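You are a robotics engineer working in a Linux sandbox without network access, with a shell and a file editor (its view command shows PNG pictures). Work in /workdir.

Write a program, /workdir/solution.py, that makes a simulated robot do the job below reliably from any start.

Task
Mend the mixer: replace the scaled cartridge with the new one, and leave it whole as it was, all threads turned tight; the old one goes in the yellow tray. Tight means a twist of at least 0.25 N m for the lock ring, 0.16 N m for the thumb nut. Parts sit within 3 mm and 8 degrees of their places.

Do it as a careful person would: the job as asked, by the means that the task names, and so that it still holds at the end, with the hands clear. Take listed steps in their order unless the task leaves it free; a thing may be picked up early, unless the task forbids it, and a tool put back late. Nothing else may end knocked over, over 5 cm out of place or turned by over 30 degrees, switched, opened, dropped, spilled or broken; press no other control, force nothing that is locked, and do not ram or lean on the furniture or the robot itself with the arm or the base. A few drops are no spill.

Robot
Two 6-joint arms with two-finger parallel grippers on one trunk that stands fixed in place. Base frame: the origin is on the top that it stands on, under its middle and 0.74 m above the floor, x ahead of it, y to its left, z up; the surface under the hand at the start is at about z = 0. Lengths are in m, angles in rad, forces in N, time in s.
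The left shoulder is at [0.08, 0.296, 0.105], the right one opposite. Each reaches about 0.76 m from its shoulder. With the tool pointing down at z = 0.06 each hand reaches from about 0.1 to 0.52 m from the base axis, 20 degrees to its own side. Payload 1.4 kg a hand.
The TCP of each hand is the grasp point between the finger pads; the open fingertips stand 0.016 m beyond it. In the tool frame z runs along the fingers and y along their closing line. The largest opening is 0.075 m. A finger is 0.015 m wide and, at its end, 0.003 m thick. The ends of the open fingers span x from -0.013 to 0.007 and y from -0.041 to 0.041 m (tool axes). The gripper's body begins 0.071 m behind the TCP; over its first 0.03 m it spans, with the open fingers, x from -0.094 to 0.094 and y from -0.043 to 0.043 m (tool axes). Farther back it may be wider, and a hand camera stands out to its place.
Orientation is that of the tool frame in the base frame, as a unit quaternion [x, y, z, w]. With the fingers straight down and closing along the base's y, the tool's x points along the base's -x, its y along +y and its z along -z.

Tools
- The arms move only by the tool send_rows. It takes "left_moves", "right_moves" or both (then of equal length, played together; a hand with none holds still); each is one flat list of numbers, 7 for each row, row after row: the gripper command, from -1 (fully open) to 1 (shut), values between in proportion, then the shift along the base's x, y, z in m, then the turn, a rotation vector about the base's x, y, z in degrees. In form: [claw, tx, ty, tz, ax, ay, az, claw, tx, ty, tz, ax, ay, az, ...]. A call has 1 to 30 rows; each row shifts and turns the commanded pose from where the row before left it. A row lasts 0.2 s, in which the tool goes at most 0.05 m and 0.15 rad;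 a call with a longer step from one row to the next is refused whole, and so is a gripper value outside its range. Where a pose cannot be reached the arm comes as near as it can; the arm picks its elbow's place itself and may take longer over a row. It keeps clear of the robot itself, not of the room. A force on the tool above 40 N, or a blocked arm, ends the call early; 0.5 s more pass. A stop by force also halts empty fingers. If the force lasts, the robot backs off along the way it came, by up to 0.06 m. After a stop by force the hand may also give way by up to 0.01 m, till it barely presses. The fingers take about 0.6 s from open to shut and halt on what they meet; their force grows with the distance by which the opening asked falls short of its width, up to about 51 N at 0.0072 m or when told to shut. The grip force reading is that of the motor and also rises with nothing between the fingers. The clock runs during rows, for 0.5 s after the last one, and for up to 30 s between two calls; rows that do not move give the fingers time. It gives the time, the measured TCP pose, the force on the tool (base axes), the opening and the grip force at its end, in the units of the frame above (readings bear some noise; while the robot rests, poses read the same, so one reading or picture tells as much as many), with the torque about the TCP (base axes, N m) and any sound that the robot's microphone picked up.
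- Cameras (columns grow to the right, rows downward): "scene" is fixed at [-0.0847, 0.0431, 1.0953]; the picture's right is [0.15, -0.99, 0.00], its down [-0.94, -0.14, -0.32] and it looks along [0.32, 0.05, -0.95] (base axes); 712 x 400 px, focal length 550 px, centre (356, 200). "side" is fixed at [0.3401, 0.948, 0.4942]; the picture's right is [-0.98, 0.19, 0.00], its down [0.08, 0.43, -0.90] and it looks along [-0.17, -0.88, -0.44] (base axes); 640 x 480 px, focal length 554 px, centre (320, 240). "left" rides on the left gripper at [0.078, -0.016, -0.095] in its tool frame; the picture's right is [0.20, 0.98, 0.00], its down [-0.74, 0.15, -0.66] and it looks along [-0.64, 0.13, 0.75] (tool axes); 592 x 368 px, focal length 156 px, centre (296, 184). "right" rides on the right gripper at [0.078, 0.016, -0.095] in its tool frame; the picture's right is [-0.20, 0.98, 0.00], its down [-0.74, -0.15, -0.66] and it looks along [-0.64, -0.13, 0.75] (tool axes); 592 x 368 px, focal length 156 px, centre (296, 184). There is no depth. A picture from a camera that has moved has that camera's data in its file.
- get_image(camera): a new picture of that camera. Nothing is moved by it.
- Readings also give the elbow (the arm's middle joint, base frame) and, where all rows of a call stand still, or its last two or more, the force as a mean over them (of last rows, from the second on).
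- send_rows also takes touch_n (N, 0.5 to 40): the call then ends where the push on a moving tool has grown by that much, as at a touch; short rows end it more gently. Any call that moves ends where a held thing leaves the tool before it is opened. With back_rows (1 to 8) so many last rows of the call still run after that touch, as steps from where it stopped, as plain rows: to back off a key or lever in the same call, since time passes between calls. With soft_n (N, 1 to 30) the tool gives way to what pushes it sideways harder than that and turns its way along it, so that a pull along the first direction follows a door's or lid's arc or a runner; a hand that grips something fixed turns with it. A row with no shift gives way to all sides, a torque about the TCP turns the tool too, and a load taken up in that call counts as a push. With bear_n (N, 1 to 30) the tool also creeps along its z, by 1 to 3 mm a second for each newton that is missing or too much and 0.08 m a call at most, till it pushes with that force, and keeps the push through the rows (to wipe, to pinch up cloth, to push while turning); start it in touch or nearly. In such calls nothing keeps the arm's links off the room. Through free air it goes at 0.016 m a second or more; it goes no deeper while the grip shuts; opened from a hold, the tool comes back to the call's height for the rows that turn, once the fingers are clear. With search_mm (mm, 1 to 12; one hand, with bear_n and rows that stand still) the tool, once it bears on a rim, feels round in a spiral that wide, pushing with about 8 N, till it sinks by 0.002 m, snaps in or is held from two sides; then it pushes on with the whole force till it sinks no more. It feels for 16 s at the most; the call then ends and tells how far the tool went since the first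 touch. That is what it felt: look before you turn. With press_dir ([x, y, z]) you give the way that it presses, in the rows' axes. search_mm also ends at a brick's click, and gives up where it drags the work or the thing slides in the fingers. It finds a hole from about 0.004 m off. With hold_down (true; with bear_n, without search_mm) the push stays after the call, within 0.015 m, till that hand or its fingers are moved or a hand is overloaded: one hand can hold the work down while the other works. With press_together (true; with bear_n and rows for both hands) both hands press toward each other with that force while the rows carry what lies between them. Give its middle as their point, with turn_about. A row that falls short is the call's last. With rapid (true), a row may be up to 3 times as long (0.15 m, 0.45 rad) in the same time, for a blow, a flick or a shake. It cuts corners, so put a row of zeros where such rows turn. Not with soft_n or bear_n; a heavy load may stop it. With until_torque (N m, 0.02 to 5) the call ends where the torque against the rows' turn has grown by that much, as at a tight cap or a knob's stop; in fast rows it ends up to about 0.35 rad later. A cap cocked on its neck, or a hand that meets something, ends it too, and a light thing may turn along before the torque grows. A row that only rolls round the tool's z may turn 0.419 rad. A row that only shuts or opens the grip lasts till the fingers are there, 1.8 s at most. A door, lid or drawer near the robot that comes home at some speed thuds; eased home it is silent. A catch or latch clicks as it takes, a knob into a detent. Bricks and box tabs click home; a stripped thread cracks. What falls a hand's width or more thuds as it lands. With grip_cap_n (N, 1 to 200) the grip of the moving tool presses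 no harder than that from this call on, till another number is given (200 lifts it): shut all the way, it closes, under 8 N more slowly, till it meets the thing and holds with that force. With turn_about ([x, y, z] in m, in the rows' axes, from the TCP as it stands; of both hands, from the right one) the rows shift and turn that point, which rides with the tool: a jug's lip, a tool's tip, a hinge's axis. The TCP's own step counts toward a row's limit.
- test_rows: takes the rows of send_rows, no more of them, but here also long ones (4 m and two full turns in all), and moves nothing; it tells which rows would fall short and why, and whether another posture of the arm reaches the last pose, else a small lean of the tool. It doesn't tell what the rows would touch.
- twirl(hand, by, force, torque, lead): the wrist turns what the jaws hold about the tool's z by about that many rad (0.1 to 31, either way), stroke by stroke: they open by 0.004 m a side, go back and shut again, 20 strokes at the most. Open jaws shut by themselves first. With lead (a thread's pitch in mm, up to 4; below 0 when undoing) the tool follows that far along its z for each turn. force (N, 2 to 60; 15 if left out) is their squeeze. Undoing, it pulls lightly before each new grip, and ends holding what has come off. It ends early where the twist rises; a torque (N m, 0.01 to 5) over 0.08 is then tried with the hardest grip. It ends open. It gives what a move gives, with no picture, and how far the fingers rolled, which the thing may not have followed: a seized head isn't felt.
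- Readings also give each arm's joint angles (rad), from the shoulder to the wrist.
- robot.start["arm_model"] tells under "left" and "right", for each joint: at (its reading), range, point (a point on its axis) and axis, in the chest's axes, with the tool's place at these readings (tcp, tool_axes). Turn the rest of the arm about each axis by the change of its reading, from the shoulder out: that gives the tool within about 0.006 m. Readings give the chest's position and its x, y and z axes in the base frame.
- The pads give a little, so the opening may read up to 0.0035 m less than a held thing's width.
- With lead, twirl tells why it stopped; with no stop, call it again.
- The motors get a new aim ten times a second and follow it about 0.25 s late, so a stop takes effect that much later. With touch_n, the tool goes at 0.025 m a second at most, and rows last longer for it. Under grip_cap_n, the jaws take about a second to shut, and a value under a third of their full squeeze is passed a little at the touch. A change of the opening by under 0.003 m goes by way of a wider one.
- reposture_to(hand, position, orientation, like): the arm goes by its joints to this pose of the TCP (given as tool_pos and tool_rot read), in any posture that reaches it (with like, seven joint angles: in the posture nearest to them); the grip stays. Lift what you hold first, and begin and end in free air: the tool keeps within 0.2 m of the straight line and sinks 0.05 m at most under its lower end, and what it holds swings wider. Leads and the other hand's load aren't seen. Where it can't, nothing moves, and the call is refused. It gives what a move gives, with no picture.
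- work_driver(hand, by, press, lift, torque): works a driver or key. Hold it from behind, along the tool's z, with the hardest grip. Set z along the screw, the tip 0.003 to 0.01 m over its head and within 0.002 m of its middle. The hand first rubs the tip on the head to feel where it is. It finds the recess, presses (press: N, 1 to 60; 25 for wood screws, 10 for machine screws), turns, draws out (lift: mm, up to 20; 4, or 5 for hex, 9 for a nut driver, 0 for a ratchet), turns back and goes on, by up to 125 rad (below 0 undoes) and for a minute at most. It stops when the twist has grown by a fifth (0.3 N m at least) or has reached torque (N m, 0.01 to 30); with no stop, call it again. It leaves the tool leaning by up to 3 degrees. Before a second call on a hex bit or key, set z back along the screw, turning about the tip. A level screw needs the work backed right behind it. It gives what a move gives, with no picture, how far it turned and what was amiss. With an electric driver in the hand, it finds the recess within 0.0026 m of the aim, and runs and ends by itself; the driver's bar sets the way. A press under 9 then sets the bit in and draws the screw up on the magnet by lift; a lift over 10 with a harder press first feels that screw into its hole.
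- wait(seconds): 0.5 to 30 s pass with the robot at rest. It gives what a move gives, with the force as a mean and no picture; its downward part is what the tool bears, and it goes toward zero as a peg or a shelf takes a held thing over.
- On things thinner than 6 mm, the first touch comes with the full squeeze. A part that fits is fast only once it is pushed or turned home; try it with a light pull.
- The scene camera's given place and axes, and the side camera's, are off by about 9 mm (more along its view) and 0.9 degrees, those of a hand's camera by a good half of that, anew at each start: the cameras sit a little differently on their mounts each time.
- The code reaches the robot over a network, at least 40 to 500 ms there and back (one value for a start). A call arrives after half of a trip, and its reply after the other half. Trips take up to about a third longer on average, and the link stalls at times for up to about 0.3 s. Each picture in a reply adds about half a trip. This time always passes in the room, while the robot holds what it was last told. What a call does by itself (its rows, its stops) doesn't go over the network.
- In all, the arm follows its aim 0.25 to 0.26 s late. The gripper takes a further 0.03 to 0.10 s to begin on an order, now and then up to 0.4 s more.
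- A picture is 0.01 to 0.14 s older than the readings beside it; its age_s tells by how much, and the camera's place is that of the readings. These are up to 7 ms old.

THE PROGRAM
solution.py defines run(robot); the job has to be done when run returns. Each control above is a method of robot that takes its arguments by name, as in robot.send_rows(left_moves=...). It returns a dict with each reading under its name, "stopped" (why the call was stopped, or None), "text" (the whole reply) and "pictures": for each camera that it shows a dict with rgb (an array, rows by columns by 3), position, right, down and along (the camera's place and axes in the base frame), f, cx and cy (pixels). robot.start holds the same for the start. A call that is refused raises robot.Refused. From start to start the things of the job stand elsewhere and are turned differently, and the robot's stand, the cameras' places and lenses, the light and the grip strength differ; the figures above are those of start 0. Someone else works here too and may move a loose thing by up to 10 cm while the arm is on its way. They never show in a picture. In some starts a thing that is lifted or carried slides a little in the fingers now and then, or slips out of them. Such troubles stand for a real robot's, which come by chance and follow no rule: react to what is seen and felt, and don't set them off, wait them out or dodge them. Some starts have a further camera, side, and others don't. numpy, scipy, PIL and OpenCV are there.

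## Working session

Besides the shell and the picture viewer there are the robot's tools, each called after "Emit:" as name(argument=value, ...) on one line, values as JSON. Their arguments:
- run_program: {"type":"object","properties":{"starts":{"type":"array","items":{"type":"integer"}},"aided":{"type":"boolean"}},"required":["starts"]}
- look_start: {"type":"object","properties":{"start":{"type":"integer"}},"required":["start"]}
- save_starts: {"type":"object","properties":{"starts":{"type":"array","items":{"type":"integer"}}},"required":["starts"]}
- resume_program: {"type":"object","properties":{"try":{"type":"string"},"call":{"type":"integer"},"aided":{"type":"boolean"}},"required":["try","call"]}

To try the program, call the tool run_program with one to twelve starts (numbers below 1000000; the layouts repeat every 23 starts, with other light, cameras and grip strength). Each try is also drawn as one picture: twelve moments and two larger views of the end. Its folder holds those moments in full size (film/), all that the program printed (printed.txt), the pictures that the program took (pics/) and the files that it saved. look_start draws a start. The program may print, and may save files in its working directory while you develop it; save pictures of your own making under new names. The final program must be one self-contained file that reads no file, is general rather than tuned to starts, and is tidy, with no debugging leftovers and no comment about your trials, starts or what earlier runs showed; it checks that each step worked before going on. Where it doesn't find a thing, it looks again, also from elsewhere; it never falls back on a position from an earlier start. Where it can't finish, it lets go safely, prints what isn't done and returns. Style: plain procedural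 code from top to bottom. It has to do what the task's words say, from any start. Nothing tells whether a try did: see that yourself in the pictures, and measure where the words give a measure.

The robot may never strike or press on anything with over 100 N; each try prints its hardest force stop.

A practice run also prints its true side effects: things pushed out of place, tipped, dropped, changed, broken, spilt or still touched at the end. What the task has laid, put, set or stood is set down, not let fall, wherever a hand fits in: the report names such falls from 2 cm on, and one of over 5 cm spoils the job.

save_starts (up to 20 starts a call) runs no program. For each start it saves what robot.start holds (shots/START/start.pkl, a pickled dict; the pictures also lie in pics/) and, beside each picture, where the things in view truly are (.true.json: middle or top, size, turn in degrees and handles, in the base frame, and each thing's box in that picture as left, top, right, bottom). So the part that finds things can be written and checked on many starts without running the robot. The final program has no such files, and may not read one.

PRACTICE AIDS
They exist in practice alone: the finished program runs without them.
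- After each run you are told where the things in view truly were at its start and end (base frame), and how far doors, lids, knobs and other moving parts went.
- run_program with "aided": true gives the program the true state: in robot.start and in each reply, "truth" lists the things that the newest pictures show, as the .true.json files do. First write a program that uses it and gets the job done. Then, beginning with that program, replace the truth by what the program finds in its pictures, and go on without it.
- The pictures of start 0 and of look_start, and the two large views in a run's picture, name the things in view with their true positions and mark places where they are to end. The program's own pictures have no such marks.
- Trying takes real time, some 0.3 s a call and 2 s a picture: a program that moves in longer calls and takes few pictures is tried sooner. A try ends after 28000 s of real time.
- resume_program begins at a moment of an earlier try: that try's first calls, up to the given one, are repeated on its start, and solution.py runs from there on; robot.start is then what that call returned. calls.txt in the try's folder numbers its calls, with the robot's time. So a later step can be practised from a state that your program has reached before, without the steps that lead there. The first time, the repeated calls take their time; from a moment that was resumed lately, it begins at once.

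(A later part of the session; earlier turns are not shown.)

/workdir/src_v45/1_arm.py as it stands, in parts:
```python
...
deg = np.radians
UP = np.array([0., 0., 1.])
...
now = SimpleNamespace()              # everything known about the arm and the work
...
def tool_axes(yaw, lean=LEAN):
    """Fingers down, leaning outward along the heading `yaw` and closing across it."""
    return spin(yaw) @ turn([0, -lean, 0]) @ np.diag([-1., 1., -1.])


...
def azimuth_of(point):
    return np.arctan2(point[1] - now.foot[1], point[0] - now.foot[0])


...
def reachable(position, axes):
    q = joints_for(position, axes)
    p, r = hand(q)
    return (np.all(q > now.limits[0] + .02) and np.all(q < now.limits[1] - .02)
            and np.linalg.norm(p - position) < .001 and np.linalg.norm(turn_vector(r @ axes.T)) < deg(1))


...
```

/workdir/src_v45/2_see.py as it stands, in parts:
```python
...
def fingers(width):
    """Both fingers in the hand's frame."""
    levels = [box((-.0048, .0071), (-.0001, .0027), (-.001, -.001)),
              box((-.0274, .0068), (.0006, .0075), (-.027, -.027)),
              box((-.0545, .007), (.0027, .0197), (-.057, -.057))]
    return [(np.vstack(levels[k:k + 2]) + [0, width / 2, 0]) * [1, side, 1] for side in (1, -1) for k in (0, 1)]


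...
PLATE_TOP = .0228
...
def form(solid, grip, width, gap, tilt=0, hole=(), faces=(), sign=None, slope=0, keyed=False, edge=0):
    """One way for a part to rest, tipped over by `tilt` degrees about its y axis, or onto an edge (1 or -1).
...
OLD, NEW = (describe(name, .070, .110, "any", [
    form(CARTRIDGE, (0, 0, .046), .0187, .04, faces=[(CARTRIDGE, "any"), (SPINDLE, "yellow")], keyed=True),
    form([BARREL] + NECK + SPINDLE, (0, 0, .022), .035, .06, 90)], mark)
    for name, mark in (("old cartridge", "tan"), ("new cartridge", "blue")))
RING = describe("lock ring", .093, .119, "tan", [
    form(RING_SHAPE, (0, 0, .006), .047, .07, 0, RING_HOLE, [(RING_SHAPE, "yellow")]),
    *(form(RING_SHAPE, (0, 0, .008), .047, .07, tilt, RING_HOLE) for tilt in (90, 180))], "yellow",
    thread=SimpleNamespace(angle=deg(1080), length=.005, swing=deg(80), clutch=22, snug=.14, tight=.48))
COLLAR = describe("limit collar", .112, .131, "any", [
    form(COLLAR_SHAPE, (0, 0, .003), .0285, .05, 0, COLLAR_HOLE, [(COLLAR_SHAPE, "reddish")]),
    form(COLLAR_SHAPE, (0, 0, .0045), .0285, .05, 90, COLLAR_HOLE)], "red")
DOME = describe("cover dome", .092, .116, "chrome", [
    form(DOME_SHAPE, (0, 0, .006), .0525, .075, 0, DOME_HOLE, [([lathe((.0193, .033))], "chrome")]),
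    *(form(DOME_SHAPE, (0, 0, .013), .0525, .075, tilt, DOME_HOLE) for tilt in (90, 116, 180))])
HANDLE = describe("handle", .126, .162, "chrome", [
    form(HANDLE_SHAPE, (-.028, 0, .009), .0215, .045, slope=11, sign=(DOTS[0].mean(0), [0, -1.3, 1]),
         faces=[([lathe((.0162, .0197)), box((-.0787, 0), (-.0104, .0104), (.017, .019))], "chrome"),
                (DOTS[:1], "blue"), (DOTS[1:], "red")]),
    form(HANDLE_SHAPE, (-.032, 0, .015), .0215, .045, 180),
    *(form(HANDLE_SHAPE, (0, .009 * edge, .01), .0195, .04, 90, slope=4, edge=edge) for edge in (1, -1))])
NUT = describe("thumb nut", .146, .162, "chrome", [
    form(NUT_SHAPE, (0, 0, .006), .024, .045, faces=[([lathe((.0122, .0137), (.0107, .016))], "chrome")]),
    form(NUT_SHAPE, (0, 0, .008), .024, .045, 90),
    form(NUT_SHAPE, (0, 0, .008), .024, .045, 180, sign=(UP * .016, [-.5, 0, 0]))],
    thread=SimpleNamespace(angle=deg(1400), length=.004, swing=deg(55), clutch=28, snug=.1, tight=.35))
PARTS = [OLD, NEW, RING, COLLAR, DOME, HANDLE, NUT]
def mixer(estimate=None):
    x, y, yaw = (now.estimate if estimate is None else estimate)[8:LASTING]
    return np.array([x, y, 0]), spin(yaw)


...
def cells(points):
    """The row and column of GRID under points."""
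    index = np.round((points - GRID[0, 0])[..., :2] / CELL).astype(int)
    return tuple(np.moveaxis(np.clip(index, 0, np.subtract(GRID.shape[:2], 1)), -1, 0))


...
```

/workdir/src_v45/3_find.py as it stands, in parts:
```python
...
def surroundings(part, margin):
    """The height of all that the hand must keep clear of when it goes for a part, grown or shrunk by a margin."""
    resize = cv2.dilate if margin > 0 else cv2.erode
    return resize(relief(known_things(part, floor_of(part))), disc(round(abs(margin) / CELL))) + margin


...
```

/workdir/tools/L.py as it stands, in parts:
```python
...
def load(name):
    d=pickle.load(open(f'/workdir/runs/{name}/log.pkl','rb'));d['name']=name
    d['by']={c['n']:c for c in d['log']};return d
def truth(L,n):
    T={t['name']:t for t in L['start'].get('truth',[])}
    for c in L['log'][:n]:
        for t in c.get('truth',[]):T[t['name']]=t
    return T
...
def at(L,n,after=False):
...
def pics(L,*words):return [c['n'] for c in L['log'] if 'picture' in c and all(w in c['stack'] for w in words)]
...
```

View /tmp/m.png

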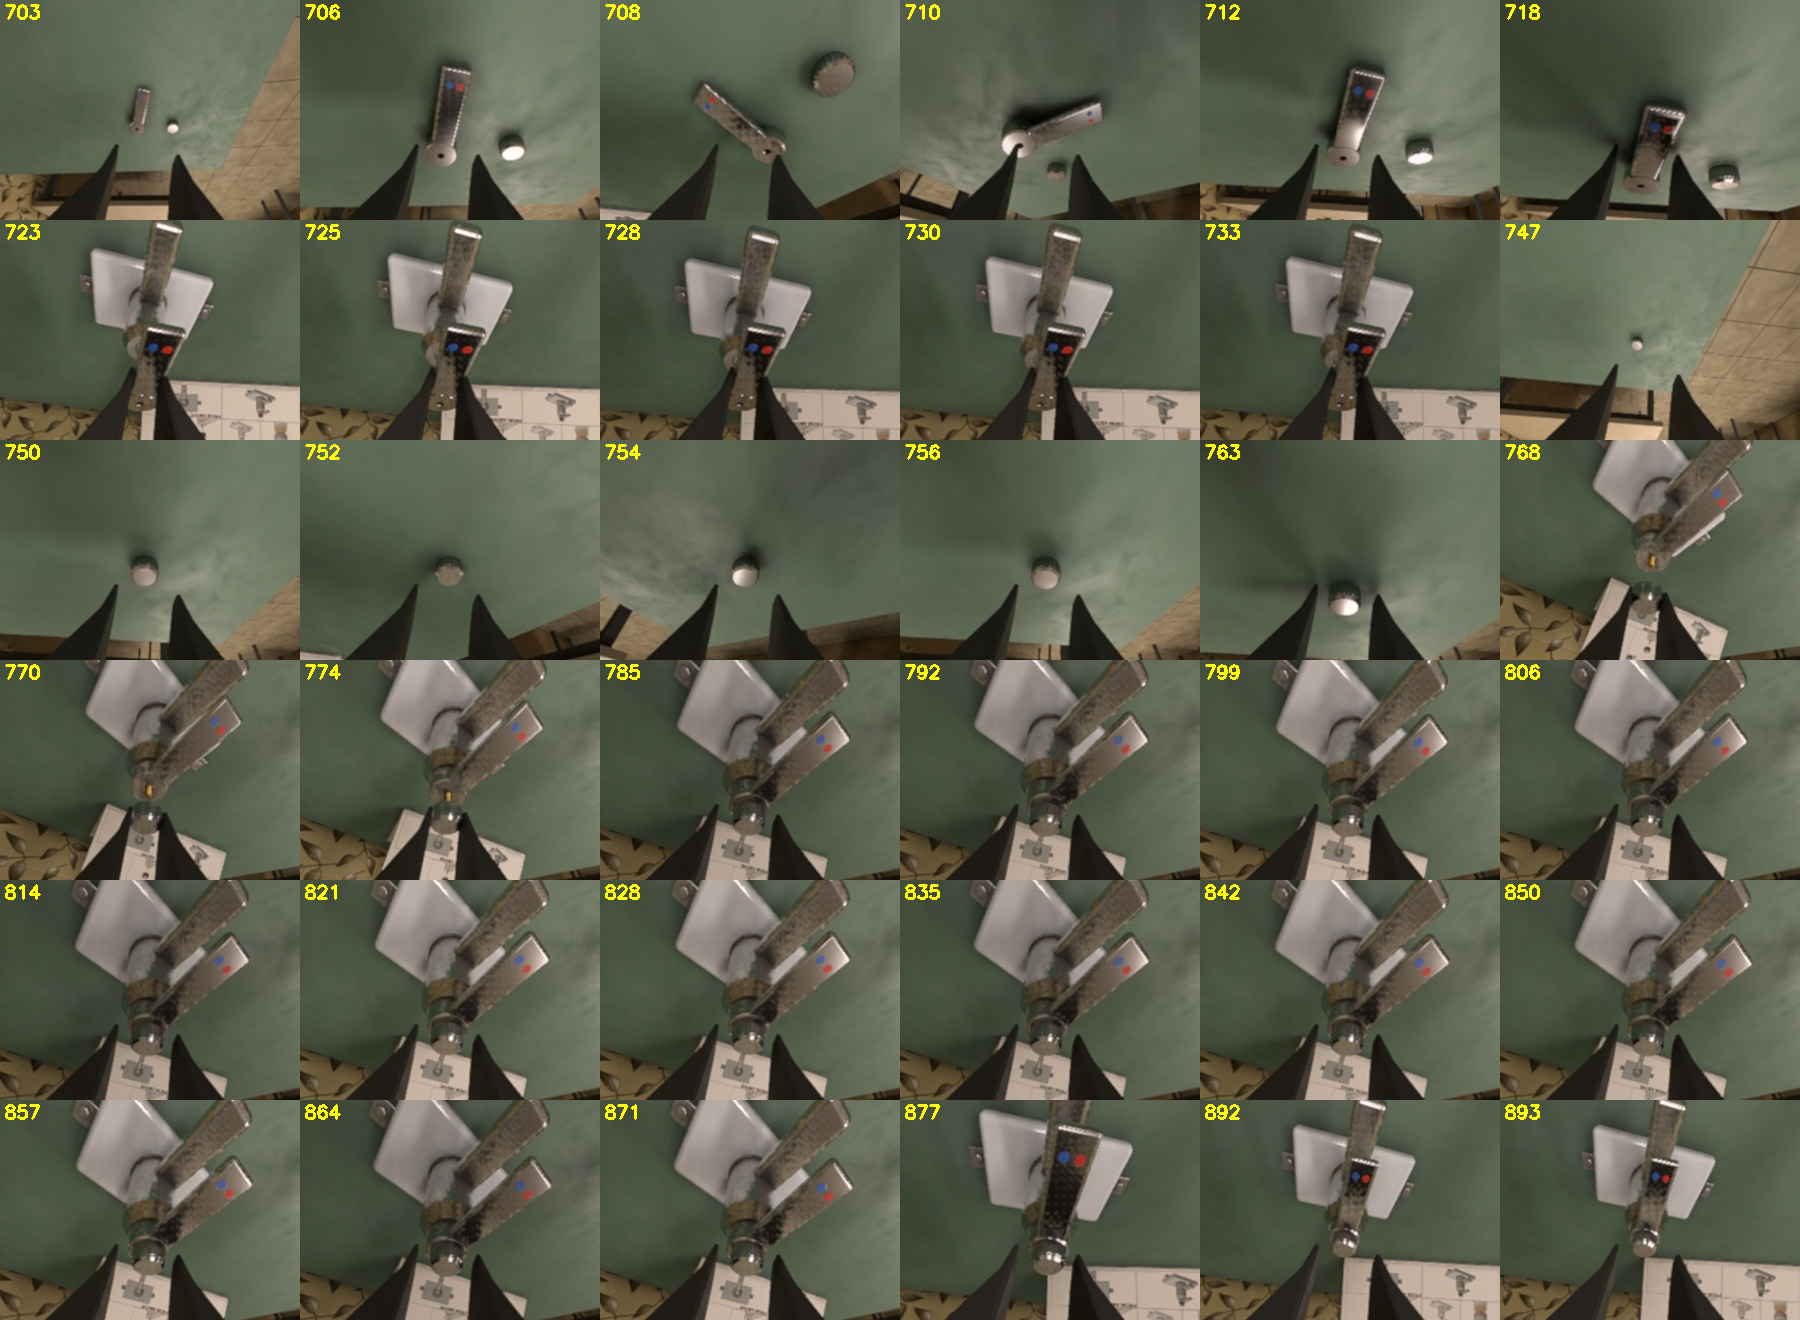

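```bash
cd /workdir && ls -d runs/03[5-9]_* runs/04[12]_* | sed 's/_.*//' | uniq -c; cat > /tmp/a.py <<'EOF'
exec(open('tools/L.py').read())
import re
for d in sorted(glob.glob('runs/03[6-9]_*')+glob.glob('runs/04[12]_*')):
    if not os.path.exists(d+'/log.pkl'): continue
    L=load(os.path.basename(d))
    cs=[c for c in L['log'] if 'screw_down' in c['stack']]
    if not cs: continue
    last=cs[-1]['n']
    T=truth(L,len(L['log']))
    nut=T.get('thumb nut')
    if not nut or abs(nut['centre'][2]-.154)>.002: continue
    seq=[(c['left_ft_torque'][2]) for c in L['log'][last-9:last] if 'left_ft_torque' in c]
    ys=[]
    for c in L['log'][last-45:]:
        for t in c.get('truth',[]):
            if t['name']=='thumb nut' and (not ys or ys[-1]!=t['yaw']): ys.append(t['yaw'])
    print(d[5:],'nut',nut['yaw'],'handle',T['mixer handle']['yaw'],'yaws',ys[-7:],'Tz',seq[-5:])
EOF
python3 /tmp/a.py
```

```text
     12 runs/035
      1 runs/036
      3 runs/037
     12 runs/038
     12 runs/039
     12 runs/041
     12 runs/042
038_start2000 nut -26.0 handle -90.0 yaws [48.0, 18.0, 17.0, -21.0, -23.0, -25.0, -26.0] Tz [-0.11, 0.32, 0.34, 0.39, 0.43]
038_start2001 nut -19.0 handle -91.0 yaws [131.0, 91.0, 52.0, 22.0, -16.0, -17.0, -19.0] Tz [-0.07, -0.1, 0.34, 0.37, 0.45]
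038_start2002 nut -16.0 handle -88.0 yaws [25.0, -10.0, -11.0, -12.0, -13.0, -15.0, -16.0] Tz [0.32, 0.34, 0.34, 0.36, 0.39]
038_start2003 nut -27.0 handle -90.0 yaws [84.0, 44.0, 14.0, -21.0, -23.0, -25.0, -27.0] Tz [-0.05, 0.29, 0.39, 0.37, 0.43]
038_start2004 nut -20.0 handle -91.0 yaws [90.0, 51.0, 21.0, 20.0, -17.0, -19.0, -20.0] Tz [-0.07, -0.1, 0.29, 0.39, 0.45]
038_start2005 nut -16.0 handle -89.0 yaws [52.0, 22.0, 21.0, -11.0, -13.0, -15.0, -16.0] Tz [-0.01, 0.33, 0.35, 0.39, 0.41]
038_start2007 nut -21.0 handle -93.0 yaws [92.0, 52.0, 22.0, -16.0, -18.0, -19.0, -21.0] Tz [-0.04, 0.35, 0.39, 0.39, 0.48]
038_start2008 nut 30.0 handle -92.0 yaws [103.0, 73.0, 36.0, 34.0, 32.0, 31.0, 30.0] Tz [-0.05, 0.27, 0.38, 0.4, 0.44]
038_start2009 nut -23.0 handle -87.0 yaws [44.0, 14.0, 13.0, -18.0, -20.0, -22.0, -23.0] Tz [-0.07, 0.33, 0.36, 0.37, 0.41]
039_start2012 nut -13.0 handle -89.0 yaws [160.0, 131.0, 130.0, 91.0, 51.0, 21.0, -13.0] Tz [0.36, 0.0, -0.05, -0.11, 0.4]
039_start2013 nut -18.0 handle -93.0 yaws [55.0, 25.0, 24.0, -13.0, -14.0, -16.0, -18.0] Tz [-0.08, 0.28, 0.35, 0.41, 0.44]
039_start2014 nut -22.0 handle -91.0 yaws [87.0, 47.0, 16.0, -17.0, -19.0, -21.0, -22.0] Tz [-0.08, 0.31, 0.37, 0.39, 0.42]
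039_start2015 nut -18.0 handle -90.0 yaws [21.0, -12.0, -14.0, -15.0, -16.0, -17.0, -18.0] Tz [0.36, 0.34, 0.39, 0.33, 0.45]
039_start2016 nut -17.0 handle -89.0 yaws [94.0, 54.0, 24.0, -12.0, -14.0, -15.0, -17.0] Tz [0.26, 0.36, 0.36, 0.36, 0.44]
039_start2017 nut -20.0 handle -88.0 yaws [48.0, 18.0, -14.0, -15.0, -17.0, -18.0, -20.0] Tz [-0.05, 0.28, 0.32, 0.39, 0.42]
039_start2018 nut 74.0 handle -89.0 yaws [146.0, 116.0, 79.0, 78.0, 77.0, 76.0, 74.0] Tz [-0.1, 0.3, 0.38, 0.39, 0.49]
039_start2019 nut -16.0 handle -89.0 yaws [54.0, 23.0, -11.0, -12.0, -13.0, -15.0, -16.0] Tz [-0.05, 0.32, 0.38, 0.38, 0.42]
039_start2020 nut -26.0 handle -89.0 yaws [-15.0, -18.0, -19.0, -21.0, -23.0, -24.0, -26.0] Tz [0.27, 0.34, 0.33, 0.37, 0.46]
039_start2021 nut -13.0 handle -91.0 yaws [93.0, 53.0, 23.0, 22.0, -11.0, -12.0, -13.0] Tz [-0.03, -0.11, -0.11, 0.31, 0.41]
039_start2022 nut -15.0 handle -89.0 yaws [23.0, -7.0, -8.0, -10.0, -11.0, -13.0, -15.0] Tz [0.25, 0.28, 0.31, 0.33, 0.39]
039_start2023 nut -19.0 handle -92.0 yaws [158.0, 128.0, 89.0, 50.0, 19.0, -17.0, -19.0] Tz [-0.09, -0.02, -0.02, 0.35, 0.4]
041_start2024 nut 4.0 handle -89.0 yaws [15.0, 13.0, 11.0, 9.0, 8.0, 6.0, 4.0] Tz [0.28, 0.3, 0.33, 0.37, 0.44]
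041_start2025 nut 6.0 handle -89.0 yaws [16.0, 15.0, 13.0, 11.0, 9.0, 8.0, 6.0] Tz [0.24, 0.3, 0.33, 0.33, 0.42]
041_start2026 nut -2.0 handle -92.0 yaws [9.0, 6.0, 5.0, 3.0, 1.0, 0.0, -2.0] Tz [0.31, 0.31, 0.35, 0.31, 0.42]
041_start2027 nut 1.0 handle -90.0 yaws [12.0, 10.0, 8.0, 6.0, 5.0, 3.0, 1.0] Tz [0.28, 0.33, 0.34, 0.39, 0.46]
041_start2028 nut -103.0 handle -91.0 yaws [-92.0, -94.0, -96.0, -97.0, -99.0, -101.0, -103.0] Tz [0.34, 0.35, 0.36, 0.38, 0.47]
041_start2029 nut 3.0 handle -88.0 yaws [14.0, 12.0, 10.0, 9.0, 7.0, 5.0, 3.0] Tz [0.29, 0.31, 0.29, 0.36, 0.44]
041_start2030 nut 6.0 handle -91.0 yaws [16.0, 15.0, 13.0, 11.0, 9.0, 8.0, 6.0] Tz [0.24, 0.31, 0.33, 0.37, 0.46]
041_start2031 nut 1.0 handle -91.0 yaws [11.0, 9.0, 8.0, 6.0, 4.0, 2.0, 1.0] Tz [0.27, 0.28, 0.37, 0.4, 0.41]
041_start2032 nut 5.0 handle -90.0 yaws [16.0, 14.0, 12.0, 10.0, 8.0, 7.0, 5.0] Tz [0.3, 0.32, 0.36, 0.36, 0.42]
041_start2033 nut 0.0 handle -91.0 yaws [9.0, 8.0, 6.0, 4.0, 2.0, 1.0, 0.0] Tz [0.28, 0.26, 0.32, 0.37, 0.42]
041_start2034 nut -6.0 handle -88.0 yaws [4.0, 2.0, 0.0, -1.0, -3.0, -5.0, -6.0] Tz [0.29, 0.34, 0.39, 0.4, 0.43]
041_start3010 nut 2.0 handle -89.0 yaws [13.0, 11.0, 9.0, 8.0, 6.0, 4.0, 2.0] Tz [0.28, 0.34, 0.34, 0.36, 0.46]
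042_start2050 nut -20.0 handle -90.0 yaws [52.0, 22.0, 21.0, -16.0, -18.0, -19.0, -20.0] Tz [-0.11, 0.32, 0.4, 0.41, 0.45]
042_start2057 nut -26.0 handle -92.0 yaws [129.0, 90.0, 50.0, 20.0, -12.0, -25.0, -26.0] Tz [-0.08, -0.02, -0.05, 0.37, 0.48]
042_start2058 nut 140.0 handle -87.0 yaws [178.0, 148.0, 147.0, 145.0, 143.0, 142.0, 140.0] Tz [0.3, 0.33, 0.33, 0.41, 0.45]
042_start2062 nut -23.0 handle -90.0 yaws [-14.0, -15.0, -16.0, -18.0, -20.0, -21.0, -23.0] Tz [0.35, 0.36, 0.43, 0.42, 0.48]
```

```bash
cd /workdir; cat tools/t6.py; cat tools/slips.py; cat tools/rec.py; cat dev/spy.py
```

```text
exec(open('/workdir/tools/L.py').read())
def clear2(position, axes, gap, heights, hw):
    edges = [piece[:8] + (piece[8:] - piece[:8]) * t for piece in fingers(gap) for t in np.linspace(0, 1, 6)]
    body = np.mgrid[-.1:.1:11j, -hw:hw:7j, -.15:-.085:3j].reshape(3, -1).T
    points = np.vstack(edges + [body]) @ axes.T + position
    return np.all(points[:, 2] > heights[cells(points)])
for st,(dx,dy) in ((2070,(.02,.042)),(2072,(.016,-.063)),(2079,(.015,.056)),(2082,(.006,-.064)),(2086,(-.003,-.067)),(2091,(.005,.06)),(2075,(-.017,-.065))):
    L=load(f'044_start{st}');n=pics(L,'find','recover')[0];at(L,n)
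    NUT.place=(mixer()[0]+[dx,dy,PLATE_TOP],np.eye(3));point=NUT.place[0]+NUT.form.grip
    print(st,dx,dy,'az',round(np.degrees(azimuth_of(point))),'r',round(apart(point,now.foot),2))
    for hw in (.06,.046):
      for gap,margin in ((.037,.004),(.037,0),(.033,0)):
        h=surroundings(NUT,margin);o=[]
        for lean in (13,21,29,37,45,-21,-29,-37):
            ys=[int(round(np.degrees(wrap(y-azimuth_of(point))))) for y in deg(np.arange(-180,180,10)) if clear2(point,tool_axes(y,deg(lean)),gap,h,hw) and reachable(point,tool_axes(y,deg(lean)))]
            if ys:o.append((lean,ys))
        print('   ',hw,gap,margin,o)
"""real slips: where and when after the grip"""
import glob,pickle,sys,os,numpy as np
for p in sorted(sum([glob.glob(f'/workdir/runs/{a}*/log.pkl') for a in sys.argv[1:]],[])):
    try: d=pickle.load(open(p,'rb'))
    except Exception as e: continue
    log=d['log'];last=None;prev=None;path=0
    for c in log:
        if 'left_tool_pos' not in c: continue
        P=np.array(c['left_tool_pos'])
        if 'close_on' in c['stack'] or 'comes_off' in c['stack']: last=c;path=0
        elif prev is not None: path+=np.linalg.norm(P-prev)
        prev=P
        if c.get('stopped') and 'left the tool' in c['stopped']:
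            print(p.split('/')[-2],c['n'],'/'.join(c['stack'][2:-2])[-45:],'dt %.1f'%(c['t']-last['t']),'from',np.round(last['left_tool_pos'],2),'to',P.round(2),'path %.2f'%path,'w',last['left_gripper_width'],c['stopped'][:20])
exec(open('/workdir/tools/L.py').read())
NM={"old cartridge": "scaled cartridge", "handle": "mixer handle"}
for name in sorted(os.path.basename(os.path.dirname(p)) for a in sys.argv[1:] for p in glob.glob(f'/workdir/runs/{a}*/log.pkl')):
    L=load(name);log=L['log'];m=np.round([t for t in L['start']['truth'] if t['name']=='cover dome'][0]['centre'],2)*[1,1,0]
    for i,c in enumerate(log[:-1]):
        if 'recover' in log[i+1]['stack'] and 'recover' not in c['stack'] and c['before'][0]['held']:
            pn=c['before'][0]['held']['part'];k=NM.get(pn,pn);at(L,c['n'],True)
            ts=[(d['n'],t) for d in log[i:i+40] for t in d.get('truth',[]) if t['name']==k]
            j=i+1
            while j<len(log)-1 and 'recover' in log[j]['stack']:j+=1
            t=ts[0][1] if ts else None;u=ts[min(4,len(ts)-1)][1] if ts else None
            print(name[4:],c['n'],pn,'/'.join(c['stack'][3:-2])[-40:],'hand-mixer',((hand()[0]-mixer()[0])*1000).round().astype(int).tolist(),'lands',u and ((u['centre']-m)*1000).round().astype(int).tolist(),u and u['tilt'],'abs',u and u['centre'],'recover calls',j-i)

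# ---- development logger
import copy, functools, pickle, traceback, time as _time
_LOG, _T, _DEPTH = [], {}, [0]
_NAMES = {"old cartridge": "scaled cartridge", "handle": "mixer handle"}
_CENTRE = {"old cartridge": [-.00135, 0, .043], "new cartridge": [-.00135, 0, .043], "lock ring": [0, 0, .008], "limit collar": [0, 0, .0045],
           "cover dome": [0, 0, .0165], "handle": [-.032, 0, .01], "thumb nut": [0, 0, .008]}
_mm = lambda v: str(np.round(np.array(v, float) * 1000, 1).tolist()).replace(" ", "")
_idx = lambda part: [f is part.form for f in part.forms].index(True)


def _state():
    s = {k: v for k, v in vars(now).items() if k not in ("robot", "reading", "heard", "fitted", "held")}
    s["fitted"] = [p.name for p in now.fitted]
    s["held"] = now.held and dict(vars(now.held), part=now.held.part.name)
    return copy.deepcopy((s, {p.name: (_idx(p), p.place) for p in PARTS}))


def _restore(state):
    s, parts = copy.deepcopy(state)
    by = {p.name: p for p in PARTS}
    for name, (k, place) in parts.items(): by[name].form, by[name].place = by[name].forms[k], place
    s["fitted"] = [by[n] for n in s["fitted"]]
    s["held"] = s["held"] and SimpleNamespace(**dict(s["held"], part=by[s["held"]["part"]]))
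    vars(now).update(s)


class _Spy:
    def __init__(self, robot):
        self._r, self.start, self.Refused, self.n = robot, robot.start, robot.Refused, 0
        for t in robot.start.get("truth", []): _T[t["name"]] = t

    def __getattr__(self, name):
        def call(**kw):
            before = _state()
            stack = [f.name for f in traceback.extract_stack()[:-1] if f.name in globals() and not f.name.startswith("_")]
            try: r = getattr(self._r, name)(**kw)
            except self.Refused as e:
                _say("REFUSED", name, stack[-4:], e); raise
            self.n += 1
            d = {k: v for k, v in r.items() if k != "pictures"}
            d.update(n=self.n, call=name, kw=kw, before=before, stack=stack)
            for cam, p in r.get("pictures", {}).items():
                d["picture"] = {**p, "rgb": cv2.imencode(".png", np.asarray(p["rgb"]))[1].tobytes()}
            _LOG.append(d)
            for t in r.get("truth", []): _T[t["name"]] = dict(t, n=self.n)
            extra = [l for l in r["text"].split("\n") if l and not l.startswith(("stops so far", "t:", "left_", "right_", "chest", "left joints", "right joints"))]
            if name == "send_rows" and (extra or r["stopped"]) or r.get("stopped"): _say("!!", stack[-4:], r["stopped"], str(extra)[:300])
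            return r
        return call


def _say(*a):
    with open("trace.txt", "a") as f:
        print("%4d %s" % (getattr(getattr(now, "robot", None), "n", 0), " " * _DEPTH[0]), *a, file=f)


def _true(part):
    return _T.get(_NAMES.get(part.name, part.name))


def _middle(part, form):
    axes = turn(form.tilt * np.array([form.edge, not form.edge, 0]))
    whole = np.vstack(part.forms[0].solid if form.tilt == 0 or part not in (OLD, NEW) else [BARREL] + NECK + SPINDLE)
    return axes @ _CENTRE[part.name] - UP * (whole @ axes.T)[:, 2].min()


def _err(part, position, axes, form=None):
    t = _true(part)
    if not t: return "-"
    form = form or part.form
    c = position + axes @ _middle(part, form)
    m = _T.get("_m")
    if m is not None and apart(c, mixer()[0]) < .05: c = c - mixer()[0] + m
    return "true-est %s yaw %.0f tilt %s age %d" % (_mm((t["centre"] - c) @ spin(heading(hand()[1]))), np.degrees(wrap(deg(t["yaw"] + 90) - heading(axes))) * form.keyed, t["tilt"], now.robot.n - t.get("n", 0))


def _held():
    return ("HELD " + _err(now.held.part, *held_pose())) if now.held else ""


def _wrap(name, after=None, enter=False):
    f = globals()[name]

    @functools.wraps(f)
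    def _g(*a, **k):
        if enter:
            _say(name, getattr(a[0], "name", "") if a else "", "t=%.0f" % now.reading["t"] if hasattr(now, "reading") else ""); _DEPTH[0] += 1
        try: r = f(*a, **k)
        except Stuck as e:
            if not hasattr(e, "said"): e.said = True; _say("RAISE", type(e).__name__, e)
            raise
        finally: _DEPTH[0] -= enter
        if after: _say(name, after(r, *a))
        return r
    globals()[name] = _g


def _rel():
    return _mm((hand()[0] - mixer()[0]) @ spin(heading(hand()[1])))


def _fit(r):
    if not r: return "none"
    part = next(p for p in PARTS if any(f is r.form for f in p.forms))
    return "%s/%.0f n=%d share %.2f score %.2f x %s size %.3f %s" % (part.name, np.degrees(r.form.tilt), getattr(r, "count", 0), getattr(r, "share", 0), getattr(r, "score", 0), _mm(r.x[:3]), r.x[4], _err(part, *resting(r.form, r.x[:3], r.x[3]), r.form))


def _where(part):
    t = _true(part)
    return "%s %s yaw %s tilt %s age %d" % (part.name, t["centre"], t["yaw"], t["tilt"], now.robot.n - t.get("n", 0)) if t else ""


_F = {}
_fo = fit_outline
def fit_outline(*a):
    _F["f"] = _fo(*a); return _F["f"]
for _n in ("remove", "put_on", "park", "discard", "fetch", "take", "lower_into_place", "screw_down", "find_mixer", "finds_slot", "recover", "stand_up", "tumble", "lay_flat", "straighten", "withdraw"):
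    if _n in globals(): _wrap(_n, enter=True)
_wrap("calibrate_camera", lambda r: "%s %s share %.2f" % (r, _mm(now.mount), _F["f"].share))
_wrap("locate", lambda r, *a: "%s%d %.2f hand %s play %s %s" % ("" if r else "FAILED ", _F["f"].count, _F["f"].share, _rel(), np.round(now.estimate[LASTING:] * 1000).astype(int).tolist(), _held()))
_wrap("find_mixer", lambda r: _mm(now.estimate[:LASTING]))
_wrap("search", lambda r, *a: ("PLATE " if a[3] else "") + _fit(r) + ("" if r or a[3] else " " + _where(a[0])))
_cmp, _SC = compare, []
def compare(*a):
    r = _cmp(*a); _SC.append(r.score); return r
_rec = recognise
def recognise(part, forms, views, near):
    del _SC[:]; r = _rec(part, forms, views, near)
    if len(views) > 1 or len(forms) > 1: _say("recognise", len(views), np.round(_SC, 2).tolist(), _fit(r))
    return r
_wrap("track", lambda r, *a: _fit(r))
_wrap("inspect", lambda r, *a: _fit(r))
_wrap("feel_table", lambda r, fit, *a: "z %.1f lowest %.1f %s" % (1000 * fit.x[2], 1000 * (np.vstack(fingers(opening())) @ hand()[1].T + hand()[0])[:, 2].min(), _fit(fit)))
_wrap("hold", lambda r, *a: "%s %s" % (_mm(now.held.position), _held()))
_wrap("bearing", lambda r, *a: "%.0f blue %.2f true %s" % (np.degrees(r[0]), r[1], [float(np.degrees(wrap(deg(_T[k]["yaw"] + 90))).round()) for k in ("new cartridge", "mixer handle") if k in _T]))
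_wrap("choose_grip", lambda r, part: "%s roll %.0f" % (np.degrees(r[:2]).round().tolist() + [r[2]], np.degrees(wrap(heading(part.place[1]) + r[0] - azimuth_of(part.place[0])))))
_wrap("close_on", lambda r, part, *a: "%s w %.4f f %.0f hand %s" % (r, opening(), now.reading["left_gripper_force"], _rel() if apart(hand()[0], mixer()[0]) < .05 else _mm(hand()[0])))
_wrap("press_down", lambda r, *a: "%s z %.1f F %s %s" % (r, 1000 * held_pose()[0][2] if now.held else 1000 * hand()[0][2], now.reading["left_ft_force"], _held()))
_wrap("comes_off", lambda r: "%s %s" % (r, _where(_T["_last"]) if "_last" in _T else ""))
_wrap("is_seated", lambda r, part: "%s %s" % (r, _where(part)))
_wrap("let_go", lambda r, *a: _where(_T["_last"]) if "_last" in _T else "")
_wrap("free_spot", lambda r, *a: _mm(r))
_wrap("see_tray", lambda r: "%s true %s" % (r and _mm(now.tray[0]), _T.get("scrap tray", {}).get("centre")))
_wrap("screw_down", lambda r, part: "Tz %s" % [d["left_ft_torque"][2] for d in _LOG if d["stack"][-3:-1] == ["screw_down", "follow"] and d["before"][0]["fitted"][-1] == part.name])
_persist = persist
def persist(step, part):
    _T["_last"] = part; return _persist(step, part)
_run = run
def run(robot):
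    spy = _Spy(robot)
    if "thumb nut" in _T: _T["_m"] = at_height(_T["thumb nut"]["centre"], 0).round(2)
    t0 = _time.time()
    try: _run(spy)
    except Exception: print(traceback.format_exc()[-900:])
    finally:
        _say("end t=%.0f real %.0f cpu %.0f est %s" % (now.reading["t"], _time.time() - t0, _time.process_time(), _mm(now.estimate[:LASTING])))
        pickle.dump(dict(start={k: v for k, v in robot.start.items() if k != "pictures"}, log=_LOG, end=_state()), open("log.pkl", "wb"))
```

```bash
cd /workdir && for d in runs/03[3-9]_* runs/04[0135]_*; do n=$(grep -c "slipped\|slid" $d/printed.txt); [ "$n" != 0 ] && echo "$d: $(grep -h 'slipped\|slid' $d/printed.txt | sed 's/Mishap: the //; s/ out of the fingers.//' | tr '\n' ';') $(tail -1 $d/printed.txt | cut -c1-40)"; done; ls -d runs/03[3-9]_* runs/04[0135]_* | sed 's/_.*//' | uniq -c | tr '\n' ' '
```

```text
runs/035_start0: FORCED 149 handle handle slipped;FORCED 315 cover dome cover dome slipped;FORCED 443 old cartridge old cartridge slipped;FORCED 1416 limit collar limit collar slipped;FORCED 1512 cover dome cover dome slipped;FORCED 1592 handle handle slipped;FORCED 1669 thumb nut thumb nut slipped; The mixer is mended.
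runs/035_start1: FORCED 147 handle handle slipped; Not done: remove the handle, remove the 
runs/035_start10: FORCED 125 thumb nut thumb nut slipped;FORCED 154 handle handle slipped;FORCED 187 cover dome cover dome slipped;FORCED 213 limit collar limit collar slipped;FORCED 274 lock ring lock ring slipped;FORCED 360 old cartridge old cartridge slipped; Not done: discard the old cartridge, put
runs/035_start12: FORCED 152 handle handle slipped;FORCED 314 new cartridge new cartridge slipped;FORCED 558 limit collar limit collar slipped;FORCED 733 handle handle slipped;FORCED 848 thumb nut thumb nut slipped; The mixer is mended.
runs/035_start14: FORCED 245 lock ring lock ring slipped;FORCED 337 old cartridge old cartridge slipped; Not done: discard the old cartridge, put
runs/035_start17: FORCED 147 handle handle slipped;FORCED 314 new cartridge new cartridge slipped;FORCED 571 lock ring lock ring slipped;FORCED 824 handle handle slipped; Not done: put on the handle, put on the 
runs/035_start19: FORCED 308 new cartridge new cartridge slipped;FORCED 454 lock ring lock ring slipped;FORCED 591 limit collar limit collar slipped;FORCED 769 handle handle slipped; The mixer is mended.
runs/035_start2: FORCED 150 handle handle slipped;FORCED 178 cover dome cover dome slipped;FORCED 314 new cartridge new cartridge slipped;lock ring slipped;FORCED 729 limit collar limit collar slipped;FORCED 808 cover dome cover dome slipped;FORCED 885 handle handle slipped;FORCED 976 thumb nut thumb nut slipped;thumb nut slipped; The mixer is mended.
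runs/035_start21: FORCED 150 handle handle slipped; Not done: remove the handle, remove the 
runs/035_start22: FORCED 129 thumb nut thumb nut slipped;FORCED 158 handle handle slipped;FORCED 191 cover dome cover dome slipped;FORCED 214 limit collar limit collar slipped;FORCED 297 lock ring lock ring slipped;FORCED 382 new cartridge new cartridge slipped; Not done: put on the new cartridge, put 
runs/035_start6: FORCED 123 thumb nut thumb nut slipped;FORCED 172 cover dome cover dome slipped;FORCED 255 lock ring lock ring slipped;FORCED 316 old cartridge old cartridge slipped;FORCED 435 new cartridge new cartridge slipped;FORCED 590 lock ring lock ring slipped; Not done: put on the cover dome, put on 
runs/035_start8: FORCED 126 thumb nut thumb nut slipped;FORCED 154 handle handle slipped;FORCED 238 cover dome cover dome slipped;FORCED 284 limit collar limit collar slipped;FORCED 371 lock ring lock ring slipped;FORCED 539 new cartridge new cartridge slipped; Not done: put on the new cartridge, put 
runs/038_start2006: lock ring slipped; Not done: remove the lock ring, discard 
runs/038_start2008: thumb nut slipped; The mixer is mended.
runs/039_start2014: handle slipped; The mixer is mended.
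runs/039_start2018: thumb nut slipped; The mixer is mended.
runs/040_start3004: thumb nut slipped;thumb nut slipped; The mixer is mended.
runs/040_start3012: lock ring slipped; The mixer is mended.
runs/043_start3015: lock ring slipped;limit collar slipped;thumb nut slipped; The mixer is mended.
runs/043_start3020: cover dome slipped; The mixer is mended.
runs/045_start3025: limit collar slipped; The mixer is mended.
runs/045_start3026: handle slipped;handle slipped;limit collar slipped; The mixer is mended.
runs/045_start3030: thumb nut slipped; Not done: remove the thumb nut, remove t
runs/045_start3032: thumb nut slipped; The mixer is mended.
runs/045_start3034: handle slipped; The mixer is mended.
runs/045_start3035: handle slipped; The mixer is mended.
      2 runs/033       6 runs/034      12 runs/035       1 runs/036       3 runs/037      12 runs/038      12 runs/039      12 runs/040      12 runs/041      12 runs/043      12 runs/045 
```

```bash
cd /workdir && cat > tools/t8.py <<'EOF'
"""map of feasible grips on the plate: python3 tools/t8.py RUN PART"""
exec(open('/workdir/tools/L.py').read())
def clear2(position, axes, gap, heights, hw):
    edges = [piece[:8] + (piece[8:] - piece[:8]) * t for piece in fingers(gap) for t in np.linspace(0, 1, 6)]
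    body = np.mgrid[-.1:.1:11j, -hw:hw:7j, -.15:-.085:3j].reshape(3, -1).T
    points = np.vstack(edges + [body]) @ axes.T + position
    return np.all(points[:, 2] > heights[cells(points)])
L=load(sys.argv[1]);at(L,pics(L,'find','recover')[0]);now.tray=None
for p in PARTS:p.place=None
order=[OLD,RING,COLLAR,DOME,HANDLE,NUT]
for pn in sys.argv[2:]:
  part=globals()[pn];part.form=part.forms[0];R=np.linalg.norm(part.form.solid[0][:,:2],axis=1).max()
  for label,fit_,hw,leans in (('now',order[:order.index(part)],.06,(13,21,29,37,0,-13)),('45',order[:order.index(part)],.05,(13,21,29,37,45,0,-13)),('bare',[],.05,(13,21,29,37,45,0,-13))):
    now.fitted=fit_;part.place=(mixer()[0]+UP*PLATE_TOP,np.eye(3))
    narrow=min(part.form.width+.013,part.form.gap)
    H=[(c,g,surroundings(part,m)) for c,g,m in (('#',part.form.gap,.01),('+',narrow,.004),('o',narrow,0),('-',narrow,-.006))]
    print(pn,label)
    for dx in np.arange(.045,-.046,-.015):
        row=''
        for dy in np.arange(.075,-.076,-.01):
            if np.hypot(dx,dy)<.03+R: row+=' ';continue
            point=mixer()[0]+[dx,dy,PLATE_TOP]+part.form.grip
            row+=next((c for c,g,h in H if any(clear2(point,tool_axes(y,deg(l)),g,h,hw) and reachable(point,tool_axes(y,deg(l))) for l in leans for y in azimuth_of(point)+deg(np.arange(-120,121,10)))),'.')
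        print('   ',row)
EOF
ls -d runs/044_*; (timeout 550 python3 tools/t8.py 044_start2070 NUT COLLAR > /tmp/o1 &  timeout 550 python3 tools/t8.py 044_start2070 DOME RING > /tmp/o2; wait); paste /tmp/o1 /tmp/o2 | expand -t 26
```

```text
runs/044_start2070
runs/044_start2071
runs/044_start2072
runs/044_start2073
runs/044_start2074
runs/044_start2075
runs/044_start2077
runs/044_start2079
runs/044_start2082
runs/044_start2086
runs/044_start2089
runs/044_start2091
NUT now                   DOME now
    ####+-......-o+#          ####+      ooo++
    ####o      ..o+#          ###          o++
    ###+        .o+#          ###          o+#
    ####        --+#          ##            ##
    ###+        --o#          ###          ++#
    +++o-      ..--+          +++          o+#
    .--o-.......---o          .----      -o+++
NUT 45                    DOME 45
    ####+o-....--+##          ####+      ooo+#
    ####+      .-o+#          ###          oo+
    ####        -o##          ###          o+#
    ####        o+##          ##            ##
    ####        -###          ###          +##
    ###+o      .-o++          ###          o+#
    o++o--......--o#          oooo-      -oo+#
NUT bare                  DOME bare
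    ################          #####      #####
    #####      #####          ###          ###
    ####        ####          ###          ###
    ####        ####          ##            ##
    ####        ####          ###          ###
    ###+o      +####          ###          ###
    +++++-.--.-+####          o++o-      +####
COLLAR now                RING now
    ####+oo---oooo+#          ####+      ooo+#
    ####o      -oo+#          ####        oo++
    ###+        oo+#          ###          o+#
    ####        -o##          ###          o##
    ###+        o+##          ###          ++#
    +++o-      -o+##          +++o        o++#
    .----..-..-oo++#          .----      oo++#
COLLAR 45                 RING 45
    ####+oo---ooo++#          ####+      oo+##
    ####+      -oo+#          ####        oo+#
    ####        -o+#          ###          o+#
    ####        o+##          ###          +##
    ####        +###          ###          +##
    ###+o      -++##          ##++        o++#
    o++o--.--.-oo++#          oo+o-      oo+##
COLLAR bare               RING bare
    ################          #####      #####
    #####      #####          ####        ####
    ####        ####          ###          ###
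    ####        ####          ###          ###
    ####        ####          ###          ###
    ###+o      +####          ###+        ####
    ++++o-.--.-+####          o++o-      +####
```

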